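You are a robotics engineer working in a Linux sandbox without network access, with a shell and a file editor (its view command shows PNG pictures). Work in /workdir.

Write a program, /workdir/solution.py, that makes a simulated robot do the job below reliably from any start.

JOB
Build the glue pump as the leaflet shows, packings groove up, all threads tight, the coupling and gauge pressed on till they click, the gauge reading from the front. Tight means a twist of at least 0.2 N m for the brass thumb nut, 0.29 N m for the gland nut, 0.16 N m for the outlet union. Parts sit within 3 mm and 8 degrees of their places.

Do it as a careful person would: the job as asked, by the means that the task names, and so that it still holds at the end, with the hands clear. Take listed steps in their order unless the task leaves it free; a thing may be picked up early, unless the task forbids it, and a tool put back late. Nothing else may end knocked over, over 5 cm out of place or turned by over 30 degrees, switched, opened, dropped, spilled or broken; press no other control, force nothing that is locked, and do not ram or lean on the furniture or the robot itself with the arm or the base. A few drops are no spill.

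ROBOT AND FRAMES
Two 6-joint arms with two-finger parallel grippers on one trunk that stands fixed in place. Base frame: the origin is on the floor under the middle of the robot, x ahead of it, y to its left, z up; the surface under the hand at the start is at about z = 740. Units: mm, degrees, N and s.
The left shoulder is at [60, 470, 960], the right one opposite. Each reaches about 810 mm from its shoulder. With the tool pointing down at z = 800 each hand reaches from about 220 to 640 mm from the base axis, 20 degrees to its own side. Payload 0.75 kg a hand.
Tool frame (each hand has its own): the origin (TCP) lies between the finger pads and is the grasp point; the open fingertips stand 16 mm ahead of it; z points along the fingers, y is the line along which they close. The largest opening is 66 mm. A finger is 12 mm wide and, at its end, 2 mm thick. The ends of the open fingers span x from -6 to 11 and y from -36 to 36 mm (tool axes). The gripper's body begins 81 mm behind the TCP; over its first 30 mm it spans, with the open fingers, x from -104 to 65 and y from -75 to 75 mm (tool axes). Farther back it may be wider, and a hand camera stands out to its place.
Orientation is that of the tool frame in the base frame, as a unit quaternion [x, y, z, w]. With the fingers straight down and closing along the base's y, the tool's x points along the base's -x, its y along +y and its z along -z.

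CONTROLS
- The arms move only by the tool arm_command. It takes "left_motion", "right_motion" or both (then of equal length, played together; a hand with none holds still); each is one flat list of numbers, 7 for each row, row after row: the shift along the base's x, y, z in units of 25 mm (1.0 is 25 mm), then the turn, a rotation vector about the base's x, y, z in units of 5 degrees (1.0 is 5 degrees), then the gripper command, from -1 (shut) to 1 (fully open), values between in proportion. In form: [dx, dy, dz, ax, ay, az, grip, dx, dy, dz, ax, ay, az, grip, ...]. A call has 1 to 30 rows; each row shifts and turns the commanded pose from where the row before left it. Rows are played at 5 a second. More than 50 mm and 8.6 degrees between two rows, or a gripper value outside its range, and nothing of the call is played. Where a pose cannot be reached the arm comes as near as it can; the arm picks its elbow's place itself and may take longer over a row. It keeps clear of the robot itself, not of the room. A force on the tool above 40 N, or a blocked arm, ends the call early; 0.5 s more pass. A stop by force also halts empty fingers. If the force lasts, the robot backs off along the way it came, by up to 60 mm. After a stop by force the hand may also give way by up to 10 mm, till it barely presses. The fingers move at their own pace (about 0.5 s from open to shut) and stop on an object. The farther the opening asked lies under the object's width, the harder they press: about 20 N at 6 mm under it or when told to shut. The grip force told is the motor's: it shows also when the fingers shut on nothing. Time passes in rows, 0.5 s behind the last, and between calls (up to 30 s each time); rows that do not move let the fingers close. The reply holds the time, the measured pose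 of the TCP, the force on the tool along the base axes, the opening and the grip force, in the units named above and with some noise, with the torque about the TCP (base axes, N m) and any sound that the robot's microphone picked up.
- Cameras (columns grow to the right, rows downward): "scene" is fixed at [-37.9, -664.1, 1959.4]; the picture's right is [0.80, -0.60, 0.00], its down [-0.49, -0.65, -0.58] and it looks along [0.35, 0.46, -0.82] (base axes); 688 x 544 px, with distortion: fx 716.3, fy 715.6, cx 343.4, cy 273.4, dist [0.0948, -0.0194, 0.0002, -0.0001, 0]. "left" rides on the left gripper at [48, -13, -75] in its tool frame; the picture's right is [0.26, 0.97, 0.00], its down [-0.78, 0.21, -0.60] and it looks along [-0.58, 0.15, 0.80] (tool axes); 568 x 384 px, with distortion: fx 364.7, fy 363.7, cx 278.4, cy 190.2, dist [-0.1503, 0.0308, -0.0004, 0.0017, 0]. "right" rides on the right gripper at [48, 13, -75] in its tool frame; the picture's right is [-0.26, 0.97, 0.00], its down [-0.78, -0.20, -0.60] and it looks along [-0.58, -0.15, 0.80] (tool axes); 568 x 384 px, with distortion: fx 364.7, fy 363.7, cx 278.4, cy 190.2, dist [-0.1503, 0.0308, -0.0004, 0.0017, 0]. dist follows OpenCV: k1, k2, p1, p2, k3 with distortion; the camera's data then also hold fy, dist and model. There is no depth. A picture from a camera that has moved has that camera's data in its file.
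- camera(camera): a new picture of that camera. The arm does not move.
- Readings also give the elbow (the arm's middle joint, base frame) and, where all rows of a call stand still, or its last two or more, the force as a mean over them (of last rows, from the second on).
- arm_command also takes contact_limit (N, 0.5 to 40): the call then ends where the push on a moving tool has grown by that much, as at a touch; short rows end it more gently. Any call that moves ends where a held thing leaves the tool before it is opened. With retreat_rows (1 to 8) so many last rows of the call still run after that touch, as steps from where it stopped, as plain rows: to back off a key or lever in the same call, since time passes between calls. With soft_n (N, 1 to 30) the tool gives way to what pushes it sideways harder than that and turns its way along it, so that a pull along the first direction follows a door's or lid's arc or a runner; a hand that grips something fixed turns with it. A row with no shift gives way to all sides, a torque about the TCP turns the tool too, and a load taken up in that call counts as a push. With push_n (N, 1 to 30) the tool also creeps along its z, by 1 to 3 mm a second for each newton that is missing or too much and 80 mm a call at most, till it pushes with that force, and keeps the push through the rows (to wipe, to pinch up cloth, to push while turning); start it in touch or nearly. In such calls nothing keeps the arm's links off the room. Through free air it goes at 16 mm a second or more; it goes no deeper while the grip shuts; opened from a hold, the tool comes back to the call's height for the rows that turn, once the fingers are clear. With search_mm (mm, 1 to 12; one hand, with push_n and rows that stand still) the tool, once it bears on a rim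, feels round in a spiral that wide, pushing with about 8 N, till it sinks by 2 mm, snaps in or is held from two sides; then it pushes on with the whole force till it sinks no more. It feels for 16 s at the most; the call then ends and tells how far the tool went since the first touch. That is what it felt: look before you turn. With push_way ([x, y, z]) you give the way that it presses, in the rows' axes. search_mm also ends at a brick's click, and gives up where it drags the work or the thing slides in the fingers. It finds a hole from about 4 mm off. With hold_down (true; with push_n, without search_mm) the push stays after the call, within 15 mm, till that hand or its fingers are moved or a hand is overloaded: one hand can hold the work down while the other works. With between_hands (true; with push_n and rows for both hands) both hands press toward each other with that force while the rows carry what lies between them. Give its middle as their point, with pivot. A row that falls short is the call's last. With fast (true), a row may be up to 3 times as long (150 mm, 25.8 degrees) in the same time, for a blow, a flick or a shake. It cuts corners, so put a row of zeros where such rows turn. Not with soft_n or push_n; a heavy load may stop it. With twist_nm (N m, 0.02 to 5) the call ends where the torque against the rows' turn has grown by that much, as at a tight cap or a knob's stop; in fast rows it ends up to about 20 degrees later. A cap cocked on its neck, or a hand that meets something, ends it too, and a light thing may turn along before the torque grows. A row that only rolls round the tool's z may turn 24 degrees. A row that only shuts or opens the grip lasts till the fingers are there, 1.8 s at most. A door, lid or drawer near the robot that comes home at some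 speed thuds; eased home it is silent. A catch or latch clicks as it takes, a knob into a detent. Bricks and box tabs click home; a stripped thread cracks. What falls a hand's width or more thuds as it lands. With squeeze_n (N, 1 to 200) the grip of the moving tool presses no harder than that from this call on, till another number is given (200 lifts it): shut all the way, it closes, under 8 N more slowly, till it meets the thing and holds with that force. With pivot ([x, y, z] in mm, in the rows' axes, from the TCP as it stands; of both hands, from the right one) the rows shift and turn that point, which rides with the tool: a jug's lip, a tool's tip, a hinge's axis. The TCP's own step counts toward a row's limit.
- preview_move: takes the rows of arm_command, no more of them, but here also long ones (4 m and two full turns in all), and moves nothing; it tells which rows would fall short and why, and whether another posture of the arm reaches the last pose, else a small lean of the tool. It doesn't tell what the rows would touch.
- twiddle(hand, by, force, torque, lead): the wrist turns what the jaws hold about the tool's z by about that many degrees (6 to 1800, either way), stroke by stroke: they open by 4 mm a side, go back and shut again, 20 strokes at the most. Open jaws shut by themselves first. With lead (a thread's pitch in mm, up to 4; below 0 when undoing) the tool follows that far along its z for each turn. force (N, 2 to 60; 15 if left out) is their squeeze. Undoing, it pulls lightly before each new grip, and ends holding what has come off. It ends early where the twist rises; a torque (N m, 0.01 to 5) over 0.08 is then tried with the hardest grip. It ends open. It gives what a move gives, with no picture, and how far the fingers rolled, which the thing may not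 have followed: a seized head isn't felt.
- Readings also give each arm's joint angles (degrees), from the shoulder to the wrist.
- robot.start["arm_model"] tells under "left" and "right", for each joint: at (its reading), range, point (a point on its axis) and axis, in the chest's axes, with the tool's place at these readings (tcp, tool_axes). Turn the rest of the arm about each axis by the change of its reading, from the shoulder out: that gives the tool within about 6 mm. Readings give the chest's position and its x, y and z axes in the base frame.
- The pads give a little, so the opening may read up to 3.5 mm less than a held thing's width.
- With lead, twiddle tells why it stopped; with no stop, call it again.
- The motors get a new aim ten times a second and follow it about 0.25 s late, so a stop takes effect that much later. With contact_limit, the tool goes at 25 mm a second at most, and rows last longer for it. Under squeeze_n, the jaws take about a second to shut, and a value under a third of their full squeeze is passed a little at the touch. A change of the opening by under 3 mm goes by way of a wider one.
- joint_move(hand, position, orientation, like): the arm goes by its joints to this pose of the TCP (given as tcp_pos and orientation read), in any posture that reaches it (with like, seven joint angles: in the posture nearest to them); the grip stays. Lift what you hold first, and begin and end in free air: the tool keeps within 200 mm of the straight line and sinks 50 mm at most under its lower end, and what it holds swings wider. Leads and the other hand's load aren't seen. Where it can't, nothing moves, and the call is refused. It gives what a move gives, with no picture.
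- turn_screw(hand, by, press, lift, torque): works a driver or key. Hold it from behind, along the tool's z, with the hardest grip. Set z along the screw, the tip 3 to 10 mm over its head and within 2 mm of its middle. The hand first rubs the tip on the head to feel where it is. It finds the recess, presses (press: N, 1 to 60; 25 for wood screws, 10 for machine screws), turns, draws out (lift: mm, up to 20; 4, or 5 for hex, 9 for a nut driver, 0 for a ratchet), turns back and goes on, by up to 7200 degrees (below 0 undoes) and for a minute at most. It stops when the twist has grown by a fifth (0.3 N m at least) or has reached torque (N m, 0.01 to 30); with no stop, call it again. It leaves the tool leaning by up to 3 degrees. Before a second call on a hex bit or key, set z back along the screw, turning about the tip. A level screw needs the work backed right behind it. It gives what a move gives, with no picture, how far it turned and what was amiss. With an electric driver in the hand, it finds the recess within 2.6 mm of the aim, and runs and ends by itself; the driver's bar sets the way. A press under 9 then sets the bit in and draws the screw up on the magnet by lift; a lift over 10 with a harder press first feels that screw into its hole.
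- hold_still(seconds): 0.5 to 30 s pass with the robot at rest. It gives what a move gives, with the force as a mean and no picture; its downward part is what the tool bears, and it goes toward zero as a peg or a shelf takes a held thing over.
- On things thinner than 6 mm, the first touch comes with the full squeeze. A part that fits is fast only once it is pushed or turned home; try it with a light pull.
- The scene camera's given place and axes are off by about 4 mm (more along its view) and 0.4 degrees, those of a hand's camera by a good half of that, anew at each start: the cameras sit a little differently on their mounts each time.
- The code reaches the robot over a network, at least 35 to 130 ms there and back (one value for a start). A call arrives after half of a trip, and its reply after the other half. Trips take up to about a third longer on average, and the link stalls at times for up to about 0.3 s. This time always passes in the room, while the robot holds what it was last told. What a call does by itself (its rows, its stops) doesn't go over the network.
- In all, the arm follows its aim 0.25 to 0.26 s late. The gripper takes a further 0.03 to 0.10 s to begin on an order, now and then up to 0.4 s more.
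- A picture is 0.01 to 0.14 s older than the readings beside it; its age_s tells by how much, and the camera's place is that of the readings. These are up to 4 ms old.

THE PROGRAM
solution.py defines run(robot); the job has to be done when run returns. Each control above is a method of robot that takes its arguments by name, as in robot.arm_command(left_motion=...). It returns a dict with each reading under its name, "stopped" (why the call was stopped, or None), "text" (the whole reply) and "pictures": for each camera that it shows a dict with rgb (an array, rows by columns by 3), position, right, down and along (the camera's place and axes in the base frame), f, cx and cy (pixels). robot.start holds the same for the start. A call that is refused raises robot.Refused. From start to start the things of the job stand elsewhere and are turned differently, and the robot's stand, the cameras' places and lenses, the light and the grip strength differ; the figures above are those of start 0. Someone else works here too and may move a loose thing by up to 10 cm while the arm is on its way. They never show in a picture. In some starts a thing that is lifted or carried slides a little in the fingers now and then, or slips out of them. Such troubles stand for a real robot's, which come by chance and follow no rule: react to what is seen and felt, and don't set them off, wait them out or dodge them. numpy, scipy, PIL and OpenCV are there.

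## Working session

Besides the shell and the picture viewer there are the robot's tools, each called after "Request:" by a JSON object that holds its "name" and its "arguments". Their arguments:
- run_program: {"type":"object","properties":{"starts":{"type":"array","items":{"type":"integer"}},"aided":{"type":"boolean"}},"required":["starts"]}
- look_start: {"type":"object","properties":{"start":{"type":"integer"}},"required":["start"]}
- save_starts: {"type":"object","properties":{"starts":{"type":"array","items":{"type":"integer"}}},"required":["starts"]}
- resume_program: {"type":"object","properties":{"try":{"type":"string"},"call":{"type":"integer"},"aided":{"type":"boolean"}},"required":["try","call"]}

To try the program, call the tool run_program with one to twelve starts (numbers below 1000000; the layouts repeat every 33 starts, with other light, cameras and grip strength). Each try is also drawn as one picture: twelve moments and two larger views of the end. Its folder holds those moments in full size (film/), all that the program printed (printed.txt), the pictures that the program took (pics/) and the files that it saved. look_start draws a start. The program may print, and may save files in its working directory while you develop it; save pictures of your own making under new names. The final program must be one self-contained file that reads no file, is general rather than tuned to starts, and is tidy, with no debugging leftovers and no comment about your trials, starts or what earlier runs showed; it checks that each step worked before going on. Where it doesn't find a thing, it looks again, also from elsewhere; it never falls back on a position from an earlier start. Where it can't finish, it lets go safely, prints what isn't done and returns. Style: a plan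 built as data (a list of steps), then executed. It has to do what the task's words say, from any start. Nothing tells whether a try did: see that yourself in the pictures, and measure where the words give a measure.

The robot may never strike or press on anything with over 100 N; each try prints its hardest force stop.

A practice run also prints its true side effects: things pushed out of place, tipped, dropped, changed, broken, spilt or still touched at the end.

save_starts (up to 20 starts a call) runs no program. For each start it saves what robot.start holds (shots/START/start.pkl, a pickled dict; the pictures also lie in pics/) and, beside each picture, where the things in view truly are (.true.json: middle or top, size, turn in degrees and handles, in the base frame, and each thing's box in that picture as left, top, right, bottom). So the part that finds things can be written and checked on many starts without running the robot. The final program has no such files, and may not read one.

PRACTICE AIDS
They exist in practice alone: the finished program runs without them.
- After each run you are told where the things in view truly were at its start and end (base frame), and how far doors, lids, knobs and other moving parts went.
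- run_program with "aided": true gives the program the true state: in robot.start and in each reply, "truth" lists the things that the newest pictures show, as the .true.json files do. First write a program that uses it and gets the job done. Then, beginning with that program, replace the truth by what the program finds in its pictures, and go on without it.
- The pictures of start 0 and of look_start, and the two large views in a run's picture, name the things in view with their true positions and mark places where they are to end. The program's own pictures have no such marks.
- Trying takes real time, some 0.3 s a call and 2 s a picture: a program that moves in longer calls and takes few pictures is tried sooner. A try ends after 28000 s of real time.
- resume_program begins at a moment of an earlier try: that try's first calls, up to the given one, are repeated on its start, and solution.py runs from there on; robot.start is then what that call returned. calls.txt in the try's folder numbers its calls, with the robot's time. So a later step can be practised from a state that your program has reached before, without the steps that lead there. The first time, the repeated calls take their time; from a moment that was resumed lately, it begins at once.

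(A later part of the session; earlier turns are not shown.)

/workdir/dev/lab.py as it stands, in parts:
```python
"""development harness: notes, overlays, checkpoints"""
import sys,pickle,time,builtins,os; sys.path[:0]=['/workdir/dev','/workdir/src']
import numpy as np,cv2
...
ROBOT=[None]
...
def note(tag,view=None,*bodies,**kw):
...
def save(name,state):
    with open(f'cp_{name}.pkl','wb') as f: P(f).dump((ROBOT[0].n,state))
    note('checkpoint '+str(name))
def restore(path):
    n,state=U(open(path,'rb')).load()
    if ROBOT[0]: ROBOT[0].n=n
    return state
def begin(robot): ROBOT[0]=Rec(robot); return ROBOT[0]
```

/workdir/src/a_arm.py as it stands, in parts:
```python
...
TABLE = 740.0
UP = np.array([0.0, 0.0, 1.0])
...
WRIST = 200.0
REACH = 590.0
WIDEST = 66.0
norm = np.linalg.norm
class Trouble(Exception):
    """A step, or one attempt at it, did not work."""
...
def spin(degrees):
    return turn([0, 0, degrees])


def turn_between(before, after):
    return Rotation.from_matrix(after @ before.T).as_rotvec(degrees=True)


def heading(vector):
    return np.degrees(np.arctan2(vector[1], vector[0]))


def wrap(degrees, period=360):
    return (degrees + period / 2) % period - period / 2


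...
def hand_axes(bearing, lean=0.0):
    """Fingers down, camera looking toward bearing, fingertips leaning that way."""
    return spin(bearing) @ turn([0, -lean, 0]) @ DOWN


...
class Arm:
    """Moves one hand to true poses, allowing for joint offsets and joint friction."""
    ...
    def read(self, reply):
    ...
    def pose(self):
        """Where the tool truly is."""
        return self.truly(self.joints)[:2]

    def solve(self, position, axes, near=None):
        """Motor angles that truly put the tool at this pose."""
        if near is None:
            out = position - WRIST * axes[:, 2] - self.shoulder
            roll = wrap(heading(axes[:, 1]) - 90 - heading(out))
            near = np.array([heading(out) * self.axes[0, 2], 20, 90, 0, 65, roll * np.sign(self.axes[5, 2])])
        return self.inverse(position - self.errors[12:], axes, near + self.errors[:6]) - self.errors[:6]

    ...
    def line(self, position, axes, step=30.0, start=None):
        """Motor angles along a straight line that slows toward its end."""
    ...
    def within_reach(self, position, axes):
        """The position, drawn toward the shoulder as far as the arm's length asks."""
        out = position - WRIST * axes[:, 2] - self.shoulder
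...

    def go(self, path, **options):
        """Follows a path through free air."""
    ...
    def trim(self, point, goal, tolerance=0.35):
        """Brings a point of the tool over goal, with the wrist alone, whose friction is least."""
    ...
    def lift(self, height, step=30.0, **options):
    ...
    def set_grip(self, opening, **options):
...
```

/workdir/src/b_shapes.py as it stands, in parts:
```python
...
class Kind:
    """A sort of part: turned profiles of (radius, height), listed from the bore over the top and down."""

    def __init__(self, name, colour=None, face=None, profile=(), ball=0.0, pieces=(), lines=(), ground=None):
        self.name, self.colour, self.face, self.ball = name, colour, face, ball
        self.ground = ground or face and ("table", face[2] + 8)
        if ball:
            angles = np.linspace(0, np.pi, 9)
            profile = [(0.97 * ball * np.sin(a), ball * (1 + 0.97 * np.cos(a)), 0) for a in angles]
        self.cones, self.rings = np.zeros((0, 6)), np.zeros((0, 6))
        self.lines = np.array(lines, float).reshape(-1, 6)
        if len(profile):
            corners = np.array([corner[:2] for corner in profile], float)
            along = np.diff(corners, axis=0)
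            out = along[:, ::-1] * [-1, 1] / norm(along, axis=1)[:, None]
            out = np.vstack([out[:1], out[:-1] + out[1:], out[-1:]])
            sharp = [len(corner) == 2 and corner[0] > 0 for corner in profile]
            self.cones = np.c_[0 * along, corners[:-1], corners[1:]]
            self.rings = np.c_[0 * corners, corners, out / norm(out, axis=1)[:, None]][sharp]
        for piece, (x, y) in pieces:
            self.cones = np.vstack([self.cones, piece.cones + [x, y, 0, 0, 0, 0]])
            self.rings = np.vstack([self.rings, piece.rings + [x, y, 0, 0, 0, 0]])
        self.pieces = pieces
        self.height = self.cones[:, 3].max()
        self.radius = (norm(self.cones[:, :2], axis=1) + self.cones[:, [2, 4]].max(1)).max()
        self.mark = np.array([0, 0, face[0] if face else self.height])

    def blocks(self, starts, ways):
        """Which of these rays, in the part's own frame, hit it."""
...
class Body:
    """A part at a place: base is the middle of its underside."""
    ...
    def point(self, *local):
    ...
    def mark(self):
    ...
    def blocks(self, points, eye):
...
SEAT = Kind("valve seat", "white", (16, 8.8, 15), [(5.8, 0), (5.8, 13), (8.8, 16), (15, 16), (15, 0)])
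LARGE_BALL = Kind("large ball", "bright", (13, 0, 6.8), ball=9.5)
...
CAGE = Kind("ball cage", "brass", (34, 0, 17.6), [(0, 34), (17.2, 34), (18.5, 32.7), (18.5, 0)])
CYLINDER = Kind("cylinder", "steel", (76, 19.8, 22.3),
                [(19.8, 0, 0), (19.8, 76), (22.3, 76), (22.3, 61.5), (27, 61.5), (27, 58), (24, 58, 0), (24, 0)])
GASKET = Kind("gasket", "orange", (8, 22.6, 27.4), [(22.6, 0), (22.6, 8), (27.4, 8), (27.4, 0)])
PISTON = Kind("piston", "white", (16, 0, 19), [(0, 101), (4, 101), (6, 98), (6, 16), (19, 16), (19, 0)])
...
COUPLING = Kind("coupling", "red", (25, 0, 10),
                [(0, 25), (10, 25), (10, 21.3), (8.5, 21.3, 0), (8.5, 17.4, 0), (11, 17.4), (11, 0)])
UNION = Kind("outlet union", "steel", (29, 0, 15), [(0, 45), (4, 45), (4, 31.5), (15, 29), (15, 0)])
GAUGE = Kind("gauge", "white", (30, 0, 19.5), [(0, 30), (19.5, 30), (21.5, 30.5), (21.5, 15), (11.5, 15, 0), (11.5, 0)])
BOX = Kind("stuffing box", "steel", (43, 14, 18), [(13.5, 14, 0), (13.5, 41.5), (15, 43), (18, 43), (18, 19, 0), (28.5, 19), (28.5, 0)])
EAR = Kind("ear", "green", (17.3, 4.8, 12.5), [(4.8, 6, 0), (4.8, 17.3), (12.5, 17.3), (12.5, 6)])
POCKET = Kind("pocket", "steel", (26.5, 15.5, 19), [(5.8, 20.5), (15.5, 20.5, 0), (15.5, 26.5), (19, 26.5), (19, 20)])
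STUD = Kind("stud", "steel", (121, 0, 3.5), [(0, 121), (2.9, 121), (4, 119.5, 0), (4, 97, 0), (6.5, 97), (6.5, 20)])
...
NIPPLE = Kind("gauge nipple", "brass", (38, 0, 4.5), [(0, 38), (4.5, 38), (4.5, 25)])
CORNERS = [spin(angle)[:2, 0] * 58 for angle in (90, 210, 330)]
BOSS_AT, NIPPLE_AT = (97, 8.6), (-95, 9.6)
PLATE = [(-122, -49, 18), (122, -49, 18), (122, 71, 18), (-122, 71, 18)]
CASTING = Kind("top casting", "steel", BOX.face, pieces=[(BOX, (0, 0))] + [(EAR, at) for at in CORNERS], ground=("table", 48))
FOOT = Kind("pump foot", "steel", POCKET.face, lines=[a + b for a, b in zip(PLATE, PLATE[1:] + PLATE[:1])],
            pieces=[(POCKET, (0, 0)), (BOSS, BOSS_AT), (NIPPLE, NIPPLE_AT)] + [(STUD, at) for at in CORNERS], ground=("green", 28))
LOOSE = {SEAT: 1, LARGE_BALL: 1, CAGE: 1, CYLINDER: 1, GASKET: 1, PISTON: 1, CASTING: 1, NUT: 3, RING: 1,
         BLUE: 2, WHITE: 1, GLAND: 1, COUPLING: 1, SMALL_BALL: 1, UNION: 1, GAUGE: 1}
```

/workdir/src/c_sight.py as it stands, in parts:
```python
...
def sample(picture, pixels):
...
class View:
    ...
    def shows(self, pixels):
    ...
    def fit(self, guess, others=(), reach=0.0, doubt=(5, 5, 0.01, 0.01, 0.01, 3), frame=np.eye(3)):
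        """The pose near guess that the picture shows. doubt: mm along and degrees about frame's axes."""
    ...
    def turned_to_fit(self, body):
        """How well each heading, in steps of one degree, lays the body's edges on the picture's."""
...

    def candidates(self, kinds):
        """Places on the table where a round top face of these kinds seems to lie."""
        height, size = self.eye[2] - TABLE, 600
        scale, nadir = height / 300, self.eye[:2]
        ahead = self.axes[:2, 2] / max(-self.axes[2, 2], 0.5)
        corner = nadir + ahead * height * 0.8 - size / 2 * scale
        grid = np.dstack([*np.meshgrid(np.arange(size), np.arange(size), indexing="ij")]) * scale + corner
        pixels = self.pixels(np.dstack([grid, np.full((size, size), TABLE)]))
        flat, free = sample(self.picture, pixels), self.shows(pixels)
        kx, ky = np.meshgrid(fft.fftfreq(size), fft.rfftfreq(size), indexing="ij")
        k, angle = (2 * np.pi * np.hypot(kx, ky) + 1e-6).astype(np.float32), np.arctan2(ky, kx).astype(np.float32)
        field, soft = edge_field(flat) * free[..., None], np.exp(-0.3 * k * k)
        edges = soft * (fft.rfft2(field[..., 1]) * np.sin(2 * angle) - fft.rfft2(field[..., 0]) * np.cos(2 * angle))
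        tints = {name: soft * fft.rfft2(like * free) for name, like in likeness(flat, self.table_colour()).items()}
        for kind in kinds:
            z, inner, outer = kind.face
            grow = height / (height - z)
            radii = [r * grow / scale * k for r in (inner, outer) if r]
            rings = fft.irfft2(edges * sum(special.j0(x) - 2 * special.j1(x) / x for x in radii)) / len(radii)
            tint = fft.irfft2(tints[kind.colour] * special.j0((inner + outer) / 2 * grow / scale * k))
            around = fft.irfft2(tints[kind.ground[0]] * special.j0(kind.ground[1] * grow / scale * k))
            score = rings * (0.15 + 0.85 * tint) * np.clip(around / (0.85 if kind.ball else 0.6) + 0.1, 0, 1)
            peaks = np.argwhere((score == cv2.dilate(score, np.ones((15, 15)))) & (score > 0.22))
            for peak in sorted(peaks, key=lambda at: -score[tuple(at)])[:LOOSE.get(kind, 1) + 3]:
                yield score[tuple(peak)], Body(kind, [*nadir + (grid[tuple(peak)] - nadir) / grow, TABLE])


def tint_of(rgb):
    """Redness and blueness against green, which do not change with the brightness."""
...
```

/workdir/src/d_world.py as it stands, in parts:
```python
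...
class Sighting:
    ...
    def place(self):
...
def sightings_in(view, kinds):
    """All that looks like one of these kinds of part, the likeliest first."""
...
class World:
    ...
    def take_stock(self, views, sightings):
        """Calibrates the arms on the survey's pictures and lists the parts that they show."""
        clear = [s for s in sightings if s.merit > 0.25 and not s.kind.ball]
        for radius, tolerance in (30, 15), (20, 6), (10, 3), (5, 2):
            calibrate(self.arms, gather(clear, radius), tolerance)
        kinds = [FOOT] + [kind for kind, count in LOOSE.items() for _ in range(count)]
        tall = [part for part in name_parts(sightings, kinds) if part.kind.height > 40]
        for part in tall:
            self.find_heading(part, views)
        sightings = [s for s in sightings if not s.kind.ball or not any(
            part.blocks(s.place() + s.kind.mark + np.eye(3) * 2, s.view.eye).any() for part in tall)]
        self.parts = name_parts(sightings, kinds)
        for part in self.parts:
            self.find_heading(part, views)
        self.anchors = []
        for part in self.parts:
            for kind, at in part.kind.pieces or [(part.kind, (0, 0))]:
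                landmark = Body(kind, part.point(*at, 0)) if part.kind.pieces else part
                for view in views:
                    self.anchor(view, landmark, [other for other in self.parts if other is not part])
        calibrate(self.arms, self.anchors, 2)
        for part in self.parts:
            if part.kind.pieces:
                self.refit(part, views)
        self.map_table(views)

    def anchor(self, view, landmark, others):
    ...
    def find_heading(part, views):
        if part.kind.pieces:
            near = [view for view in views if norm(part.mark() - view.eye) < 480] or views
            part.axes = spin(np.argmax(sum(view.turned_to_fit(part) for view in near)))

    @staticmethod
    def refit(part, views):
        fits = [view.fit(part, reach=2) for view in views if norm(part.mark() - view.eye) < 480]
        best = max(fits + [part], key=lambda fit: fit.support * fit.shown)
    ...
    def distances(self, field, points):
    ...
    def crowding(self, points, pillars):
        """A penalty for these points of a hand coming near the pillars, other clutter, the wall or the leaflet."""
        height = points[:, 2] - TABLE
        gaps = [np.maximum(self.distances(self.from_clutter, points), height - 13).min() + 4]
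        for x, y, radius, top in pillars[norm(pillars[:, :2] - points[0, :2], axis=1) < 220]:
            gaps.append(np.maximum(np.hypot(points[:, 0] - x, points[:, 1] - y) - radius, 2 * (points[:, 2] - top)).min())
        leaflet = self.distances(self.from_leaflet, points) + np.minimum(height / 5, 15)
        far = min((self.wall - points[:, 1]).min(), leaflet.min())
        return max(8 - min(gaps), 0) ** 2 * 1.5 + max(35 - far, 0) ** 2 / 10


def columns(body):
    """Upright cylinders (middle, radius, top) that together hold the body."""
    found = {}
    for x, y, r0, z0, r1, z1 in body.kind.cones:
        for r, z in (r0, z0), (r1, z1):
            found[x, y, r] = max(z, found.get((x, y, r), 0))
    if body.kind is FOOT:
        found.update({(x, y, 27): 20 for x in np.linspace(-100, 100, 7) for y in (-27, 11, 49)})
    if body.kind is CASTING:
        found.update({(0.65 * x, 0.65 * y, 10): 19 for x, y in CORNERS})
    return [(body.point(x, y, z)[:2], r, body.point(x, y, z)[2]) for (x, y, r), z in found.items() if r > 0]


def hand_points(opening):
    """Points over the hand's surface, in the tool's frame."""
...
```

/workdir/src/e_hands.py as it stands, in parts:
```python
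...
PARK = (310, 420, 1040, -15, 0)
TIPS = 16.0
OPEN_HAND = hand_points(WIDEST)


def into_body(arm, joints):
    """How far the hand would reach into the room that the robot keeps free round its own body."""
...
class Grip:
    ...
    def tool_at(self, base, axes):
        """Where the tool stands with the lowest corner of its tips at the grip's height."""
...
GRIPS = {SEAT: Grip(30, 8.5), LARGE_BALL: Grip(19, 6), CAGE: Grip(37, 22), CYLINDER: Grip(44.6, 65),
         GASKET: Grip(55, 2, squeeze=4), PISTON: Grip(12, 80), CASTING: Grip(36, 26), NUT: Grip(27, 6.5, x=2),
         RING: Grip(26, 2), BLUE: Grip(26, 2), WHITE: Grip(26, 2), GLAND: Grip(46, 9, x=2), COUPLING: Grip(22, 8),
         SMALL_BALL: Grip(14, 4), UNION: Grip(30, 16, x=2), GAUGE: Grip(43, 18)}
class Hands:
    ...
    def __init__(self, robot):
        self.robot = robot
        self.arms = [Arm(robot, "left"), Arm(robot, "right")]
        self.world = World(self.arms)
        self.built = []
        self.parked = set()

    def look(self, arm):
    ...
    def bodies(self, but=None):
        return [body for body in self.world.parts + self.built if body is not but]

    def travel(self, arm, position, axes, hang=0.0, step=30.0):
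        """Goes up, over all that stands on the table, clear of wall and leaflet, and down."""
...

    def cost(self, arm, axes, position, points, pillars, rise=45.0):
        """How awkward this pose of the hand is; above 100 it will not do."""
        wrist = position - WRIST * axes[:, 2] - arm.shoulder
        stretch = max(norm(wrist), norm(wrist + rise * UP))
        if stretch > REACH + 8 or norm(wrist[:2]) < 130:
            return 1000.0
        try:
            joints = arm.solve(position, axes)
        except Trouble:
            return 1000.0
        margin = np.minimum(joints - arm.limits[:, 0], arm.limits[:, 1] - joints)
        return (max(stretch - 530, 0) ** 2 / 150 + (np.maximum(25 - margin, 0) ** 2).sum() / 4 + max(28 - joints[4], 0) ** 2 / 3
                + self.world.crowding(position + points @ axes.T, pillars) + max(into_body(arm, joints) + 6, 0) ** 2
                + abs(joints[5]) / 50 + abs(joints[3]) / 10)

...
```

View /workdir/tmp/a.jpg

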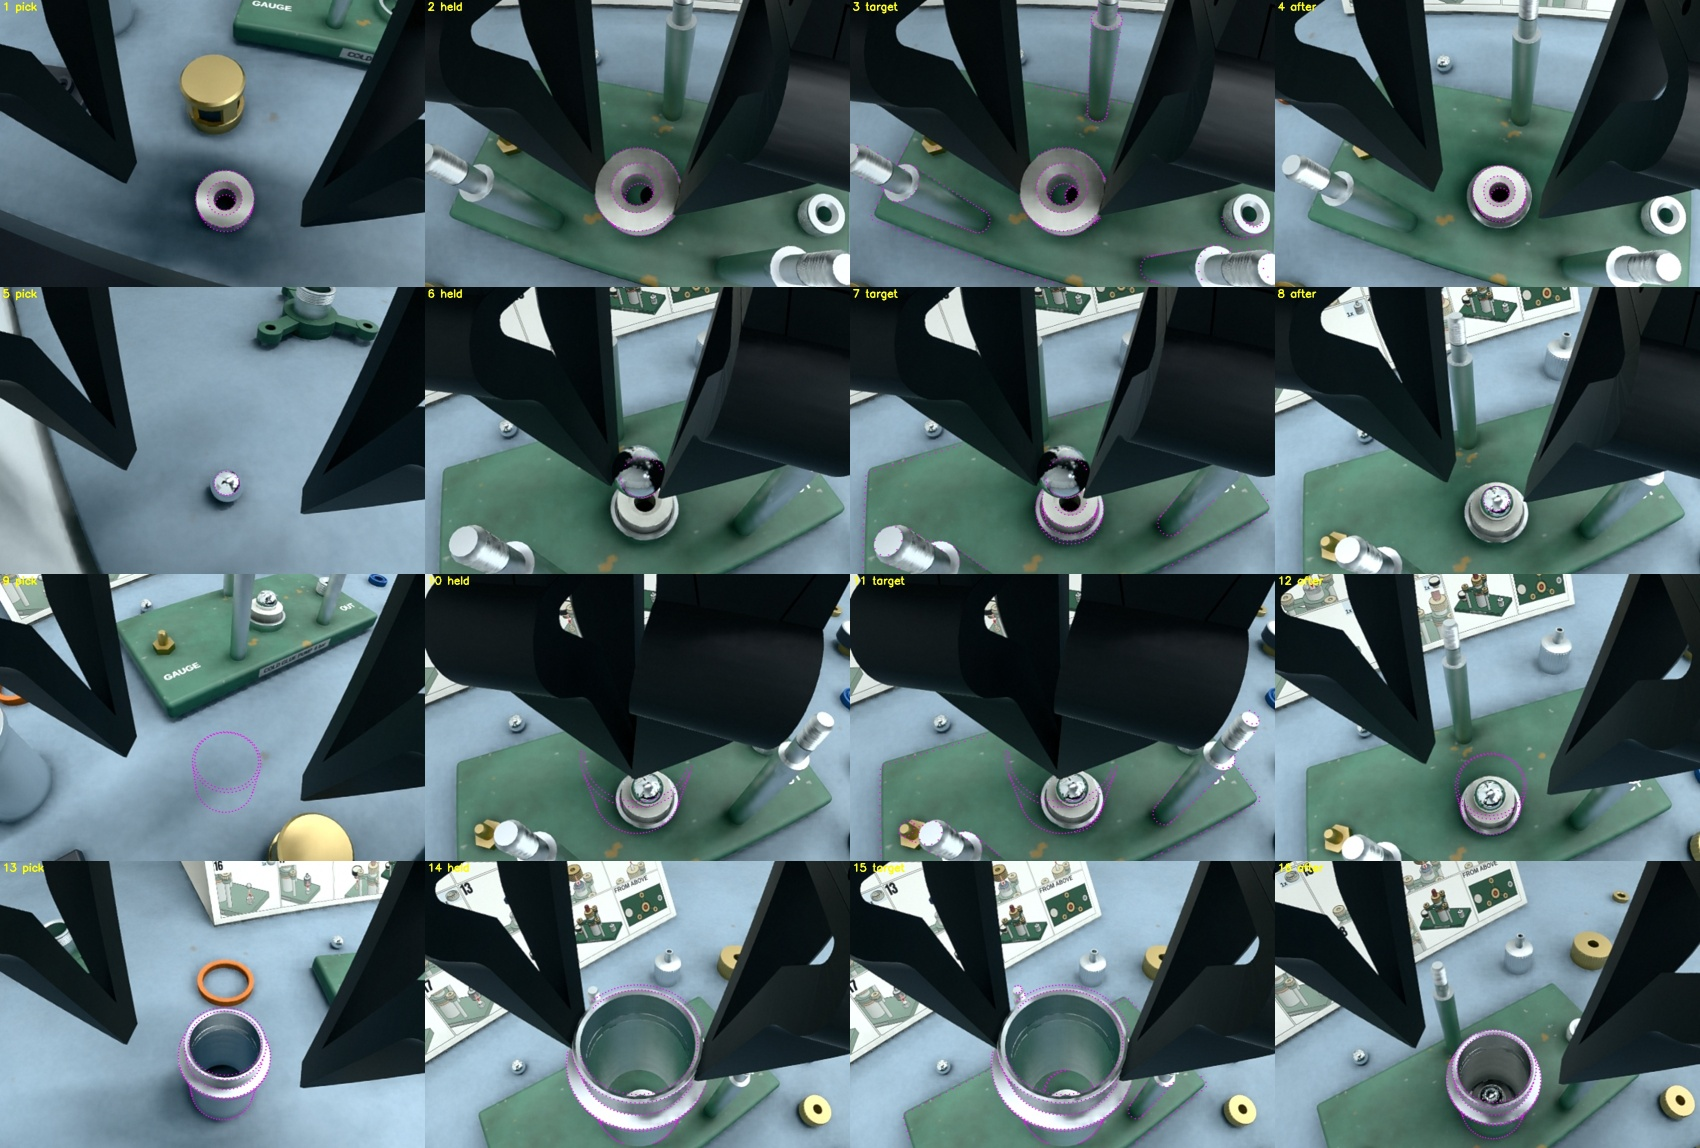

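```bash
cd /workdir && python3 - <<'E'
s=open('src/b_shapes.py').read()
s=s.replace("lines=(), ground=None):","lines=(), ground=None, period=0):")
s=s.replace("        self.ground = ground","        self.period = period\n        self.ground = ground")
s=s.replace('''        for piece, (x, y) in pieces:
            self.cones = np.vstack([self.cones, piece.cones + [x, y, 0, 0, 0, 0]])
            self.rings = np.vstack([self.rings, piece.rings + [x, y, 0, 0, 0, 0]])
''','''        for piece, (x, y, z) in pieces:
            self.cones = np.vstack([self.cones, piece.cones + [x, y, 0, z, 0, z]])
            self.rings = np.vstack([self.rings, piece.rings + [x, y, 0, z, 0, 0]])
''')
s=s.replace("[:2, 0] * 58","[:, 0] * 58").replace("(97, 8.6), (-95, 9.6)","(97, 8.6, 0), (-95, 9.6, 0)").replace("(BOX, (0, 0))","(BOX, (0, 0, 0))").replace("(POCKET, (0, 0))","(POCKET, (0, 0, 0))").replace('ground=("table", 48))','ground=("table", 48), period=120)').replace("(11.5, 15, 0), (11.5, 0)])","(11.5, 15, 0), (11.5, 0)], period=360)")
s=s.replace("(15.5, 20.5, 0)","(15.5, 20, 0)").replace("(5.8, 20.5)","(5.8, 20)")
open('src/b_shapes.py','w').write(s)
s=open('src/d_world.py').read()
s=s.replace("[(part.kind, (0, 0))]","[(part.kind, (0, 0, 0))]").replace("part.point(*at, 0)","part.point(*at)").replace("for x, y in CORNERS","for x, y, _ in CORNERS").replace("if body.kind is FOOT:","if len(body.kind.lines):")
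s=s.replace('''        for x, y, radius, top in pillars[norm(pillars[:, :2] - points[0, :2], axis=1) < 220]:
            gaps.append(np.maximum(np.hypot(points[:, 0] - x, points[:, 1] - y) - radius, 2 * (points[:, 2] - top)).min())
''','''        x, y, radius, top = pillars[norm(pillars[:, :2] - points[0, :2], axis=1) < 170].T[:, :, None]
        low = points[points[:, 2] < top.max(initial=0) + 4].T
        gaps.append(np.maximum(np.hypot(low[0] - x, low[1] - y) - radius, 2 * (low[2] - top)).min(initial=99))
''')
s=s.replace('''    return [(body.point(x, y, z)[:2], r, body.point(x, y, z)[2]) for (x, y, r), z in found.items() if r > 0]''','''    return [(body.point(x, y, z)[:2], r, body.point(x, y, z)[2]) for (x, y, r), z in found.items()
            if not any(key[:2] == (x, y) and key[2] > r and top >= z for key, top in found.items())]''')
s=s.replace('''        if part.kind.pieces:
            near = [view for view in views if norm(part.mark() - view.eye) < 480] or views
            part.axes = spin(np.argmax(sum(view.turned_to_fit(part) for view in near)))
''','''        near = [view for view in views if norm(part.mark() - view.eye) < 480] or views
        if part.kind is GAUGE:
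            part.axes = spin(np.argmax(sum(view.needle(part) for view in near)) - NEEDLE)
        elif part.kind.pieces:
            part.axes = spin(np.argmax(sum(view.turned_to_fit(part) for view in near)))
''')
open('src/d_world.py','w').write(s)
s=open('src/c_sight.py').read()
s=s.replace('''    def candidates(self''','''    def needle(self, gauge):
        """How red the dial is along each heading, in steps of one degree."""
        spokes = np.array([spin(angle)[:, 0] for angle in range(360)])[:, None] * np.arange(6, 15, 0.5)[:, None]
        pixels = self.pixels(gauge.mark() + spokes)
        red = tint_of(sample(self.picture, pixels))[..., 0]
        return ndimage.gaussian_filter1d(((red - np.median(red)) * self.shows(pixels)).mean(1), 2, mode="wrap")

    def candidates(self''')
open('src/c_sight.py','w').write(s)
s=open('src/b_shapes.py').read()
s=s.replace("CORNERS = [","NEEDLE = 225\nCORNERS = [")
open('src/b_shapes.py','w').write(s)

s=open('src/e_hands.py').read()
s=s[:s.index("    def cost(")].replace("        self.built = []\n","").replace("self.world.parts + self.built if","self.world.parts if").replace("TIPS = 16.0\n","TIPS = 16.0\nBEARINGS = np.arange(0, 360, 12)\nLEANS = (0, -12, 8, 15, 22, 29, 36, 43)\n")+'''    def awkwardness(self, arm, lean, body, opening, bodies, rise=45.0):
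        """For each bearing, counted from the body's heading, what speaks against holding it there; 100 is too much."""
        grip, points, costs = GRIPS[body.kind], hand_points(opening), np.full(len(BEARINGS), 1000.0)
        pillars = np.array([(*at, radius, top) for other in bodies for at, radius, top in columns(other)
                            if norm(at - body.base[:2]) > 4])
        joints = None
        for index, bearing in enumerate(BEARINGS + heading(body.axes[:, 0])):
            axes = hand_axes(bearing, lean)
            position = grip.tool_at(body.base, axes)
            wrist = position - WRIST * axes[:, 2] - arm.shoulder
            stretch = max(norm(wrist), norm(wrist + rise * UP))
            if stretch < REACH + 8 and norm(wrist[:2]) > 130:
                try:
                    joints = arm.solve(position, axes)
                except Trouble:
                    continue
                margin = np.minimum(joints - arm.limits[:, 0], arm.limits[:, 1] - joints)
                costs[index] = (max(stretch - 530, 0) ** 2 / 150 + (np.maximum(25 - margin, 0) ** 2).sum() / 4
                                + max(28 - joints[4], 0) ** 2 / 3 + max(into_body(arm, joints) + 6, 0) ** 2
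                                + abs(joints[5]) / 50 + abs(joints[3]) / 10
                                + self.world.crowding(position + points @ axes.T, pillars))
        return costs

    @staticmethod
    def best_leg(kind, take, put):
        """The cheapest pair of bearings that leaves the part turned as wanted: (cost, to take, to put)."""
        total = take[:, None] + put + 1e4 * ((BEARINGS[:, None] - BEARINGS) % (kind.period or 12) != 0)
        first, second = np.unravel_index(total.argmin(), total.shape)
        return total.min(), BEARINGS[first], BEARINGS[second]

    def plan_move(self, part, goal, lean_cost=0.6):
        """How to bring the part to goal, or first to a free spot: (arm, axes to take, axes to put, where)."""
        grip, bodies = GRIPS[part.kind], self.bodies(part)
        ways = [(arm, lean) for arm in self.arms for lean in LEANS]
        put = {way: self.awkwardness(*way, goal, grip.width + 9, bodies) + lean_cost * abs(way[1]) for way in ways}
        take = {way: self.awkwardness(*way, part, grip.open, bodies) + 0.1 * abs(way[1]) for way in ways}
        cost, way, where = min(((self.best_leg(part.kind, take[way], put[way]), way, goal) for way in ways), key=lambda x: x[0])
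        giver, taker = min(ways, key=lambda way: take[way].min()), min(ways, key=lambda way: put[way].min())
        least = cost[0] - 25
        if take[giver].min() + put[taker].min() < least:
            for spot in self.free_spots(part, giver, taker):
                down, up = (self.awkwardness(*way, spot, grip.open, bodies) for way in (giver, taker))
                for steps in range(len(BEARINGS) if part.kind.period else 1):
                    first = self.best_leg(part.kind, take[giver], np.roll(down, -steps))
                    total = first[0] + self.best_leg(part.kind, np.roll(up, -steps), put[taker])[0]
                    if total < least:
                        least, cost, way, where = total, first, giver, Body(part.kind, spot.base, spin(BEARINGS[steps]))
        note("plan", kind=part.kind.name, arm=way[0].name, lean=way[1], cost=cost, relay=None if where is goal else where.base, least=least)
        if cost[0] > 400:
            raise Trouble(f"no hand can move the {part.kind.name} to its place")
        return (way[0], hand_axes(heading(part.axes[:, 0]) + cost[1], way[1]),
                hand_axes(heading(where.axes[:, 0]) + cost[2], way[1]), where)

    def free_spots(self, part, *ways):
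        """A few places on the bare table, well within the reach of the arms."""
        spots = self.world.GRID[::4, ::4].reshape(-1, 3)
        room = np.minimum(self.world.distances(self.world.from_clutter, spots), spots[:, 0] - 230)
        for body in self.bodies():
            for at, radius, top in columns(body):
                room = np.minimum(room, norm(spots[:, :2] - at, axis=1) - radius - min(top - TABLE, 90) / 3)
        costs = np.maximum(part.kind.radius + 35 - room, 0) ** 2 / 5 + 1e4 * (room < part.kind.radius + 12)
        for arm, lean in ways:
            reach = norm((spots - arm.shoulder)[:, :2], axis=1) - WRIST * np.sin(np.radians(abs(lean)))
            costs += np.maximum(reach - 500, 0) ** 2 / 150
        for _ in range(3):
            spot = spots[costs.argmin()]
            if costs.min() < 1e4:
                yield Body(part.kind, spot)
            costs += 1e4 * (norm(spots - spot, axis=1) < 50)

    def look_at(self, arm, body, position, axes, hang=0.0, ahead=22.0, over=55.0):
        """Goes to a pose above position from which the body's top shows well between the fingers."""
        above = np.r_[position[:2], max(position[2] + 40, body.base[2] + body.kind.height + over + hang)]
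        above = arm.within_reach(above + axes[:, 0] * [1, 1, 0] * (ahead - 70 * axes[2, 0]), axes)
        while into_body(arm, arm.solve(above, axes)) > -4:
            above += [2, 0, 3]
        self.travel(arm, above, axes, hang)
        return self.look(arm)

    def search_for(self, part):
        """Looks for a part that is no longer where it was, from several sides."""
        arm = min(self.arms, key=lambda arm: norm(part.base - arm.shoulder))
        arm.grip, outward = WIDEST, heading(part.base - arm.shoulder)
        for swerve, back, height in (0, 70, 960), (-70, 110, 990), (70, 110, 990), (0, 190, 1010), (0, 0, 1000):
            axes = hand_axes(outward + swerve, -12)
            position = np.r_[np.clip(part.base[:2] + back * axes[:2, 0], [250, -600], [500, self.world.wall - 140]), height]
            self.travel(arm, arm.within_reach(position, axes), axes)
            view = self.look(arm)
            found = [s for s in sightings_in(view, [*LOOSE, FOOT]) if s.kind is part.kind and s.merit > 0.2
                     and not any(other.blocks(s.place()[None] + s.kind.mark - UP, view.eye)[0]
                                 or norm(other.base - s.place()) < 15 for other in self.bodies(part))]
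            note("search", view, *[Body(s.kind, s.place()) for s in found], merits=[round(s.merit, 2) for s in found])
            if found:
                part.base = max(found, key=lambda s: s.merit).place()
                self.world.find_heading(part, [view])
                return
        raise Trouble(f"the {part.kind.name} was not found")

    def lower(self, arm, point, goal, axes, gap):
        """Brings a point of the tool down onto goal: first to gap above it, and from there straight down."""
        arm.go(arm.line(goal + gap * UP - axes @ point, axes, 15))
        arm.trim(point, goal, 0.8)
        for short in 2.0, 0.0:
            position, turned = arm.pose()
            sink = (goal - position - turned @ point)[2] + short
            if sink < -0.4:
                arm.lift(sink, 8)

    def fetch(self, part, goal, **options):
        """Takes the part so that it can be put at goal: (arm, its pose in the tool's frame, axes to put it)."""
        grip = GRIPS[part.kind]
        for _ in range(6):
            arm, axes, put_axes, where = self.plan_move(part, goal, **options)
            arm.grip = WIDEST
            view = self.look_at(arm, part, grip.tool_at(part.base, axes), axes, ahead=max(22, part.kind.radius))
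            seen = view.fit(part, reach=8)
            if part.kind is GAUGE:
                self.world.find_heading(seen, [view])
            note("pick", view, seen, moved=seen.base - part.base, yaw=heading(seen.axes[:, 0]))
            if seen.support < 0.35:
                self.search_for(part)
                continue
            turned = wrap(heading(seen.axes[:, 0]) - heading(part.axes[:, 0]))
            part.base, part.axes = seen.base, seen.axes
            if abs(turned) > 12:
                continue
            held = self.pick(arm, part, spin(turned) @ axes)
            if where is goal:
                return arm, held, put_axes
            self.set_down(arm, held, where, put_axes)
            part.base, part.axes = where.base, where.axes
            self.world.parts.append(part)
        raise Trouble(f"the {part.kind.name} could not be picked up")

    def pick(self, arm, part, axes):
        """Takes the part, and returns its pose in the tool's frame."""
        grip = GRIPS[part.kind]
        arm.grip = grip.open
        self.lower(arm, np.zeros(3), grip.tool_at(part.base, axes), axes, part.kind.height - grip.height + 7)
        position, turned = arm.pose()
        arm.set_grip(0, squeeze_n=grip.squeeze)
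        note("grip", opening=arm.opening, force=arm.reply[arm.name + "_finger_force"], miss=position - grip.tool_at(part.base, axes))
        self.world.parts.remove(part)
        return Body(part.kind, (part.base - position) @ turned * [1, 0, 1], turned.T @ part.axes)

    def set_down(self, arm, held, where, axes):
        grip = GRIPS[held.kind]
        self.travel(arm, where.base + 25 * UP - axes @ held.base, axes, grip.height)
        self.lower(arm, held.base, where.base, axes, 8)
        arm.set_grip(grip.open)
        arm.lift(held.kind.height - grip.height + 15, learn=False)

    @staticmethod
    def in_world(held, position, axes):
        return Body(held.kind, position + axes @ held.base, axes @ held.axes)

    def see_held(self, view, held):
        """The held part's pose in the tool's frame, as the picture shows it."""
        if held.kind.ball:
            return held
        seen = view.fit(self.in_world(held, view.at, view.hand), reach=3, doubt=(2, 1.5, 1, 1, 3, 3), frame=view.hand)
        found = Body(held.kind, (seen.base - view.at) @ view.hand, view.hand.T @ seen.axes)
        note("held", view, seen, moved=found.base - held.base, tilt=turn_between(held.axes, found.axes))
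        return found
'''
open('src/e_hands.py','w').write(s)
E
cat >> dev/lab.py <<'E'
import a_arm
_follow=a_arm.Arm.follow
def follow(self,path,*a,**kw):
    q0=self.joints.copy(); a0=self.aim.copy(); r=_follow(self,path,*a,**kw)
    with open('follow.txt','a') as o: o.write(f"{ROBOT[0].n if ROBOT[0] else 0} {self.name[0]} n{len(path)} "+' '.join(k+'='+','.join(f'{x:.2f}' for x in v) for k,v in dict(want=path[-1]-q0,daim=self.aim-a0,got=self.joints-q0,lead=self.aim-self.joints,play=self.play_now,q=self.joints).items())+'\n')
    return r
a_arm.Arm.follow=follow
E
cat > dev/x.py <<'E'
import lab; from e_hands import *
def foot_of(H): return next(p for p in H.world.parts if len(p.kind.lines))
def where(arm,held,goal,tag):
    p,R=arm.pose(); note(tag,d=p+R@held.base-goal.base,F=np.array(arm.reply[arm.name+'_contact_force']),T=str(arm.reply[arm.name+'_wrist_torque']),op=arm.opening,stop=arm.reply['stopped'])
def bring(H,kind,at,top,yaw=0,over=28,**kw):
    foot=foot_of(H); part=min((p for p in H.world.parts if p.kind is kind),key=lambda p:norm(p.base-foot.base)); goal=Body(kind,foot.point(*at),foot.axes@spin(yaw))
    arm,held,ax=H.fetch(part,goal,**kw)
    H.travel(arm,arm.within_reach(np.r_[goal.base[:2],TABLE+top+over]-ax@held.base+ax[:,0]*[1,1,0]*(16-60*ax[2,0]),ax),ax,GRIPS[kind].height)
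    v=H.look(arm); held=H.see_held(v,held); hb=H.in_world(held,v.at,v.hand)
    f=v.fit(foot,[hb],reach=4); note('target',v,f,hb,df=f.base-foot.base); foot.base,foot.axes=f.base,f.axes
    return arm,held,Body(kind,foot.point(*at),foot.axes@spin(yaw)),ax,v
def truth(H,goal,r=25): return [(t['name'][:9],t['centre'],t['tilt'],t['yaw']) for t in H.robot.truth if norm(np.array(t['centre'][:2])-goal.base[:2])<r and t['name']!='pump foot'][-3:]
def insert(H,arm,held,goal,ax,top,force=6):
    arm.go(arm.line(np.r_[goal.base[:2],TABLE+top+4]-ax@held.base,ax,15)); where(arm,held,goal,'above'); arm.trim(held.base,goal.base); where(arm,held,goal,'trim')
    p,R=arm.pose(); arm.lift((goal.base-p-R@held.base)[2]-1,5,learn=False); where(arm,held,goal,'down')
    if force: arm.follow([arm.joints]*3,force=(0,0,-force)); where(arm,held,goal,'push'); arm.follow([arm.joints],learn=False)
def finish(H,arm,held,goal,ax,at,clear=55,add=True):
    arm.set_grip(GRIPS[held.kind].width+9); arm.lift(clear,learn=False); arm.grip=66; arm.go(arm.line(arm.pose()[0]+ax[:,0]*[1,1,0]*40,ax),rest=2)
    v=H.look(arm); foot=foot_of(H); b=v.fit(goal,[foot],reach=3,doubt=(1,1,4,3,3,3)); note('after',v,b,d=b.base-goal.base,truth=truth(H,goal))
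    if add: grow(H,held.kind,at)
def grow(H,kind,at):
    foot=foot_of(H); foot.kind=Kind('pump',face=FOOT.face,pieces=[*foot.kind.pieces,(kind,at)],lines=FOOT.lines,ground=FOOT.ground)
E
cat > solution.py <<'E'
import sys; sys.path[:0]=['/workdir/dev','/workdir/src']
from x import *
def run(robot):
    robot=lab.begin(robot); H=lab.restore('/workdir/runs/018_start19/cp_large_ball.pkl'); grow(H,SEAT,(0,0,20)); grow(H,LARGE_BALL,(0,0,30.5))
    for kind,z,top in((CAGE,26.5,50),(CYLINDER,20,61),(GASKET,81.5,96),(PISTON,61,96)):
        at=(0,0,z); arm,held,goal,ax,v=bring(H,kind,at,top); insert(H,arm,held,goal,ax,top); finish(H,arm,held,goal,ax,at); lab.save(kind.name.replace(' ','_'),H)
E
python3 - <<'E'
import sys,time; sys.path[:0]=['/workdir/dev','/workdir/src']
import os; os.chdir('/workdir/tmp')
from x import *
H=lab.restore('/workdir/runs/018_start19/cp_large_ball.pkl'); f=foot_of(H); open('notes.txt','w')
for k,at in((CAGE,(0,0,26)),(GAUGE,(-95,9,30)),(COUPLING,(0,0,150)),(CASTING,(0,0,91))):
    t=time.time(); H.plan_move(next(p for p in H.world.parts if p.kind is k),Body(k,f.point(*at),f.axes)); print(time.time()-t)
print(open('notes.txt').read())
E
```

```text
0.811845064163208
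0.9102168083190918
0.9468765258789062
0.666705846786499
 plan  kind=ball cage arm=left lean=0 cost=(np.float64(7.875330791935824), np.int64(312), np.int64(60)) relay=None least=-17.12
 plan  kind=gauge arm=right lean=0 cost=(np.float64(35.22220069886014), np.int64(12), np.int64(12)) relay=[270.0  50.0 740.0] least=36.25
 plan  kind=coupling arm=right lean=15 cost=(np.float64(8.063818998078041), np.int64(180), np.int64(84)) relay=[270.0  50.0 740.0] least=8.32
 plan  kind=top casting arm=left lean=0 cost=(np.float64(0.9593999988546718), np.int64(276), np.int64(36)) relay=None least=-24.04
```

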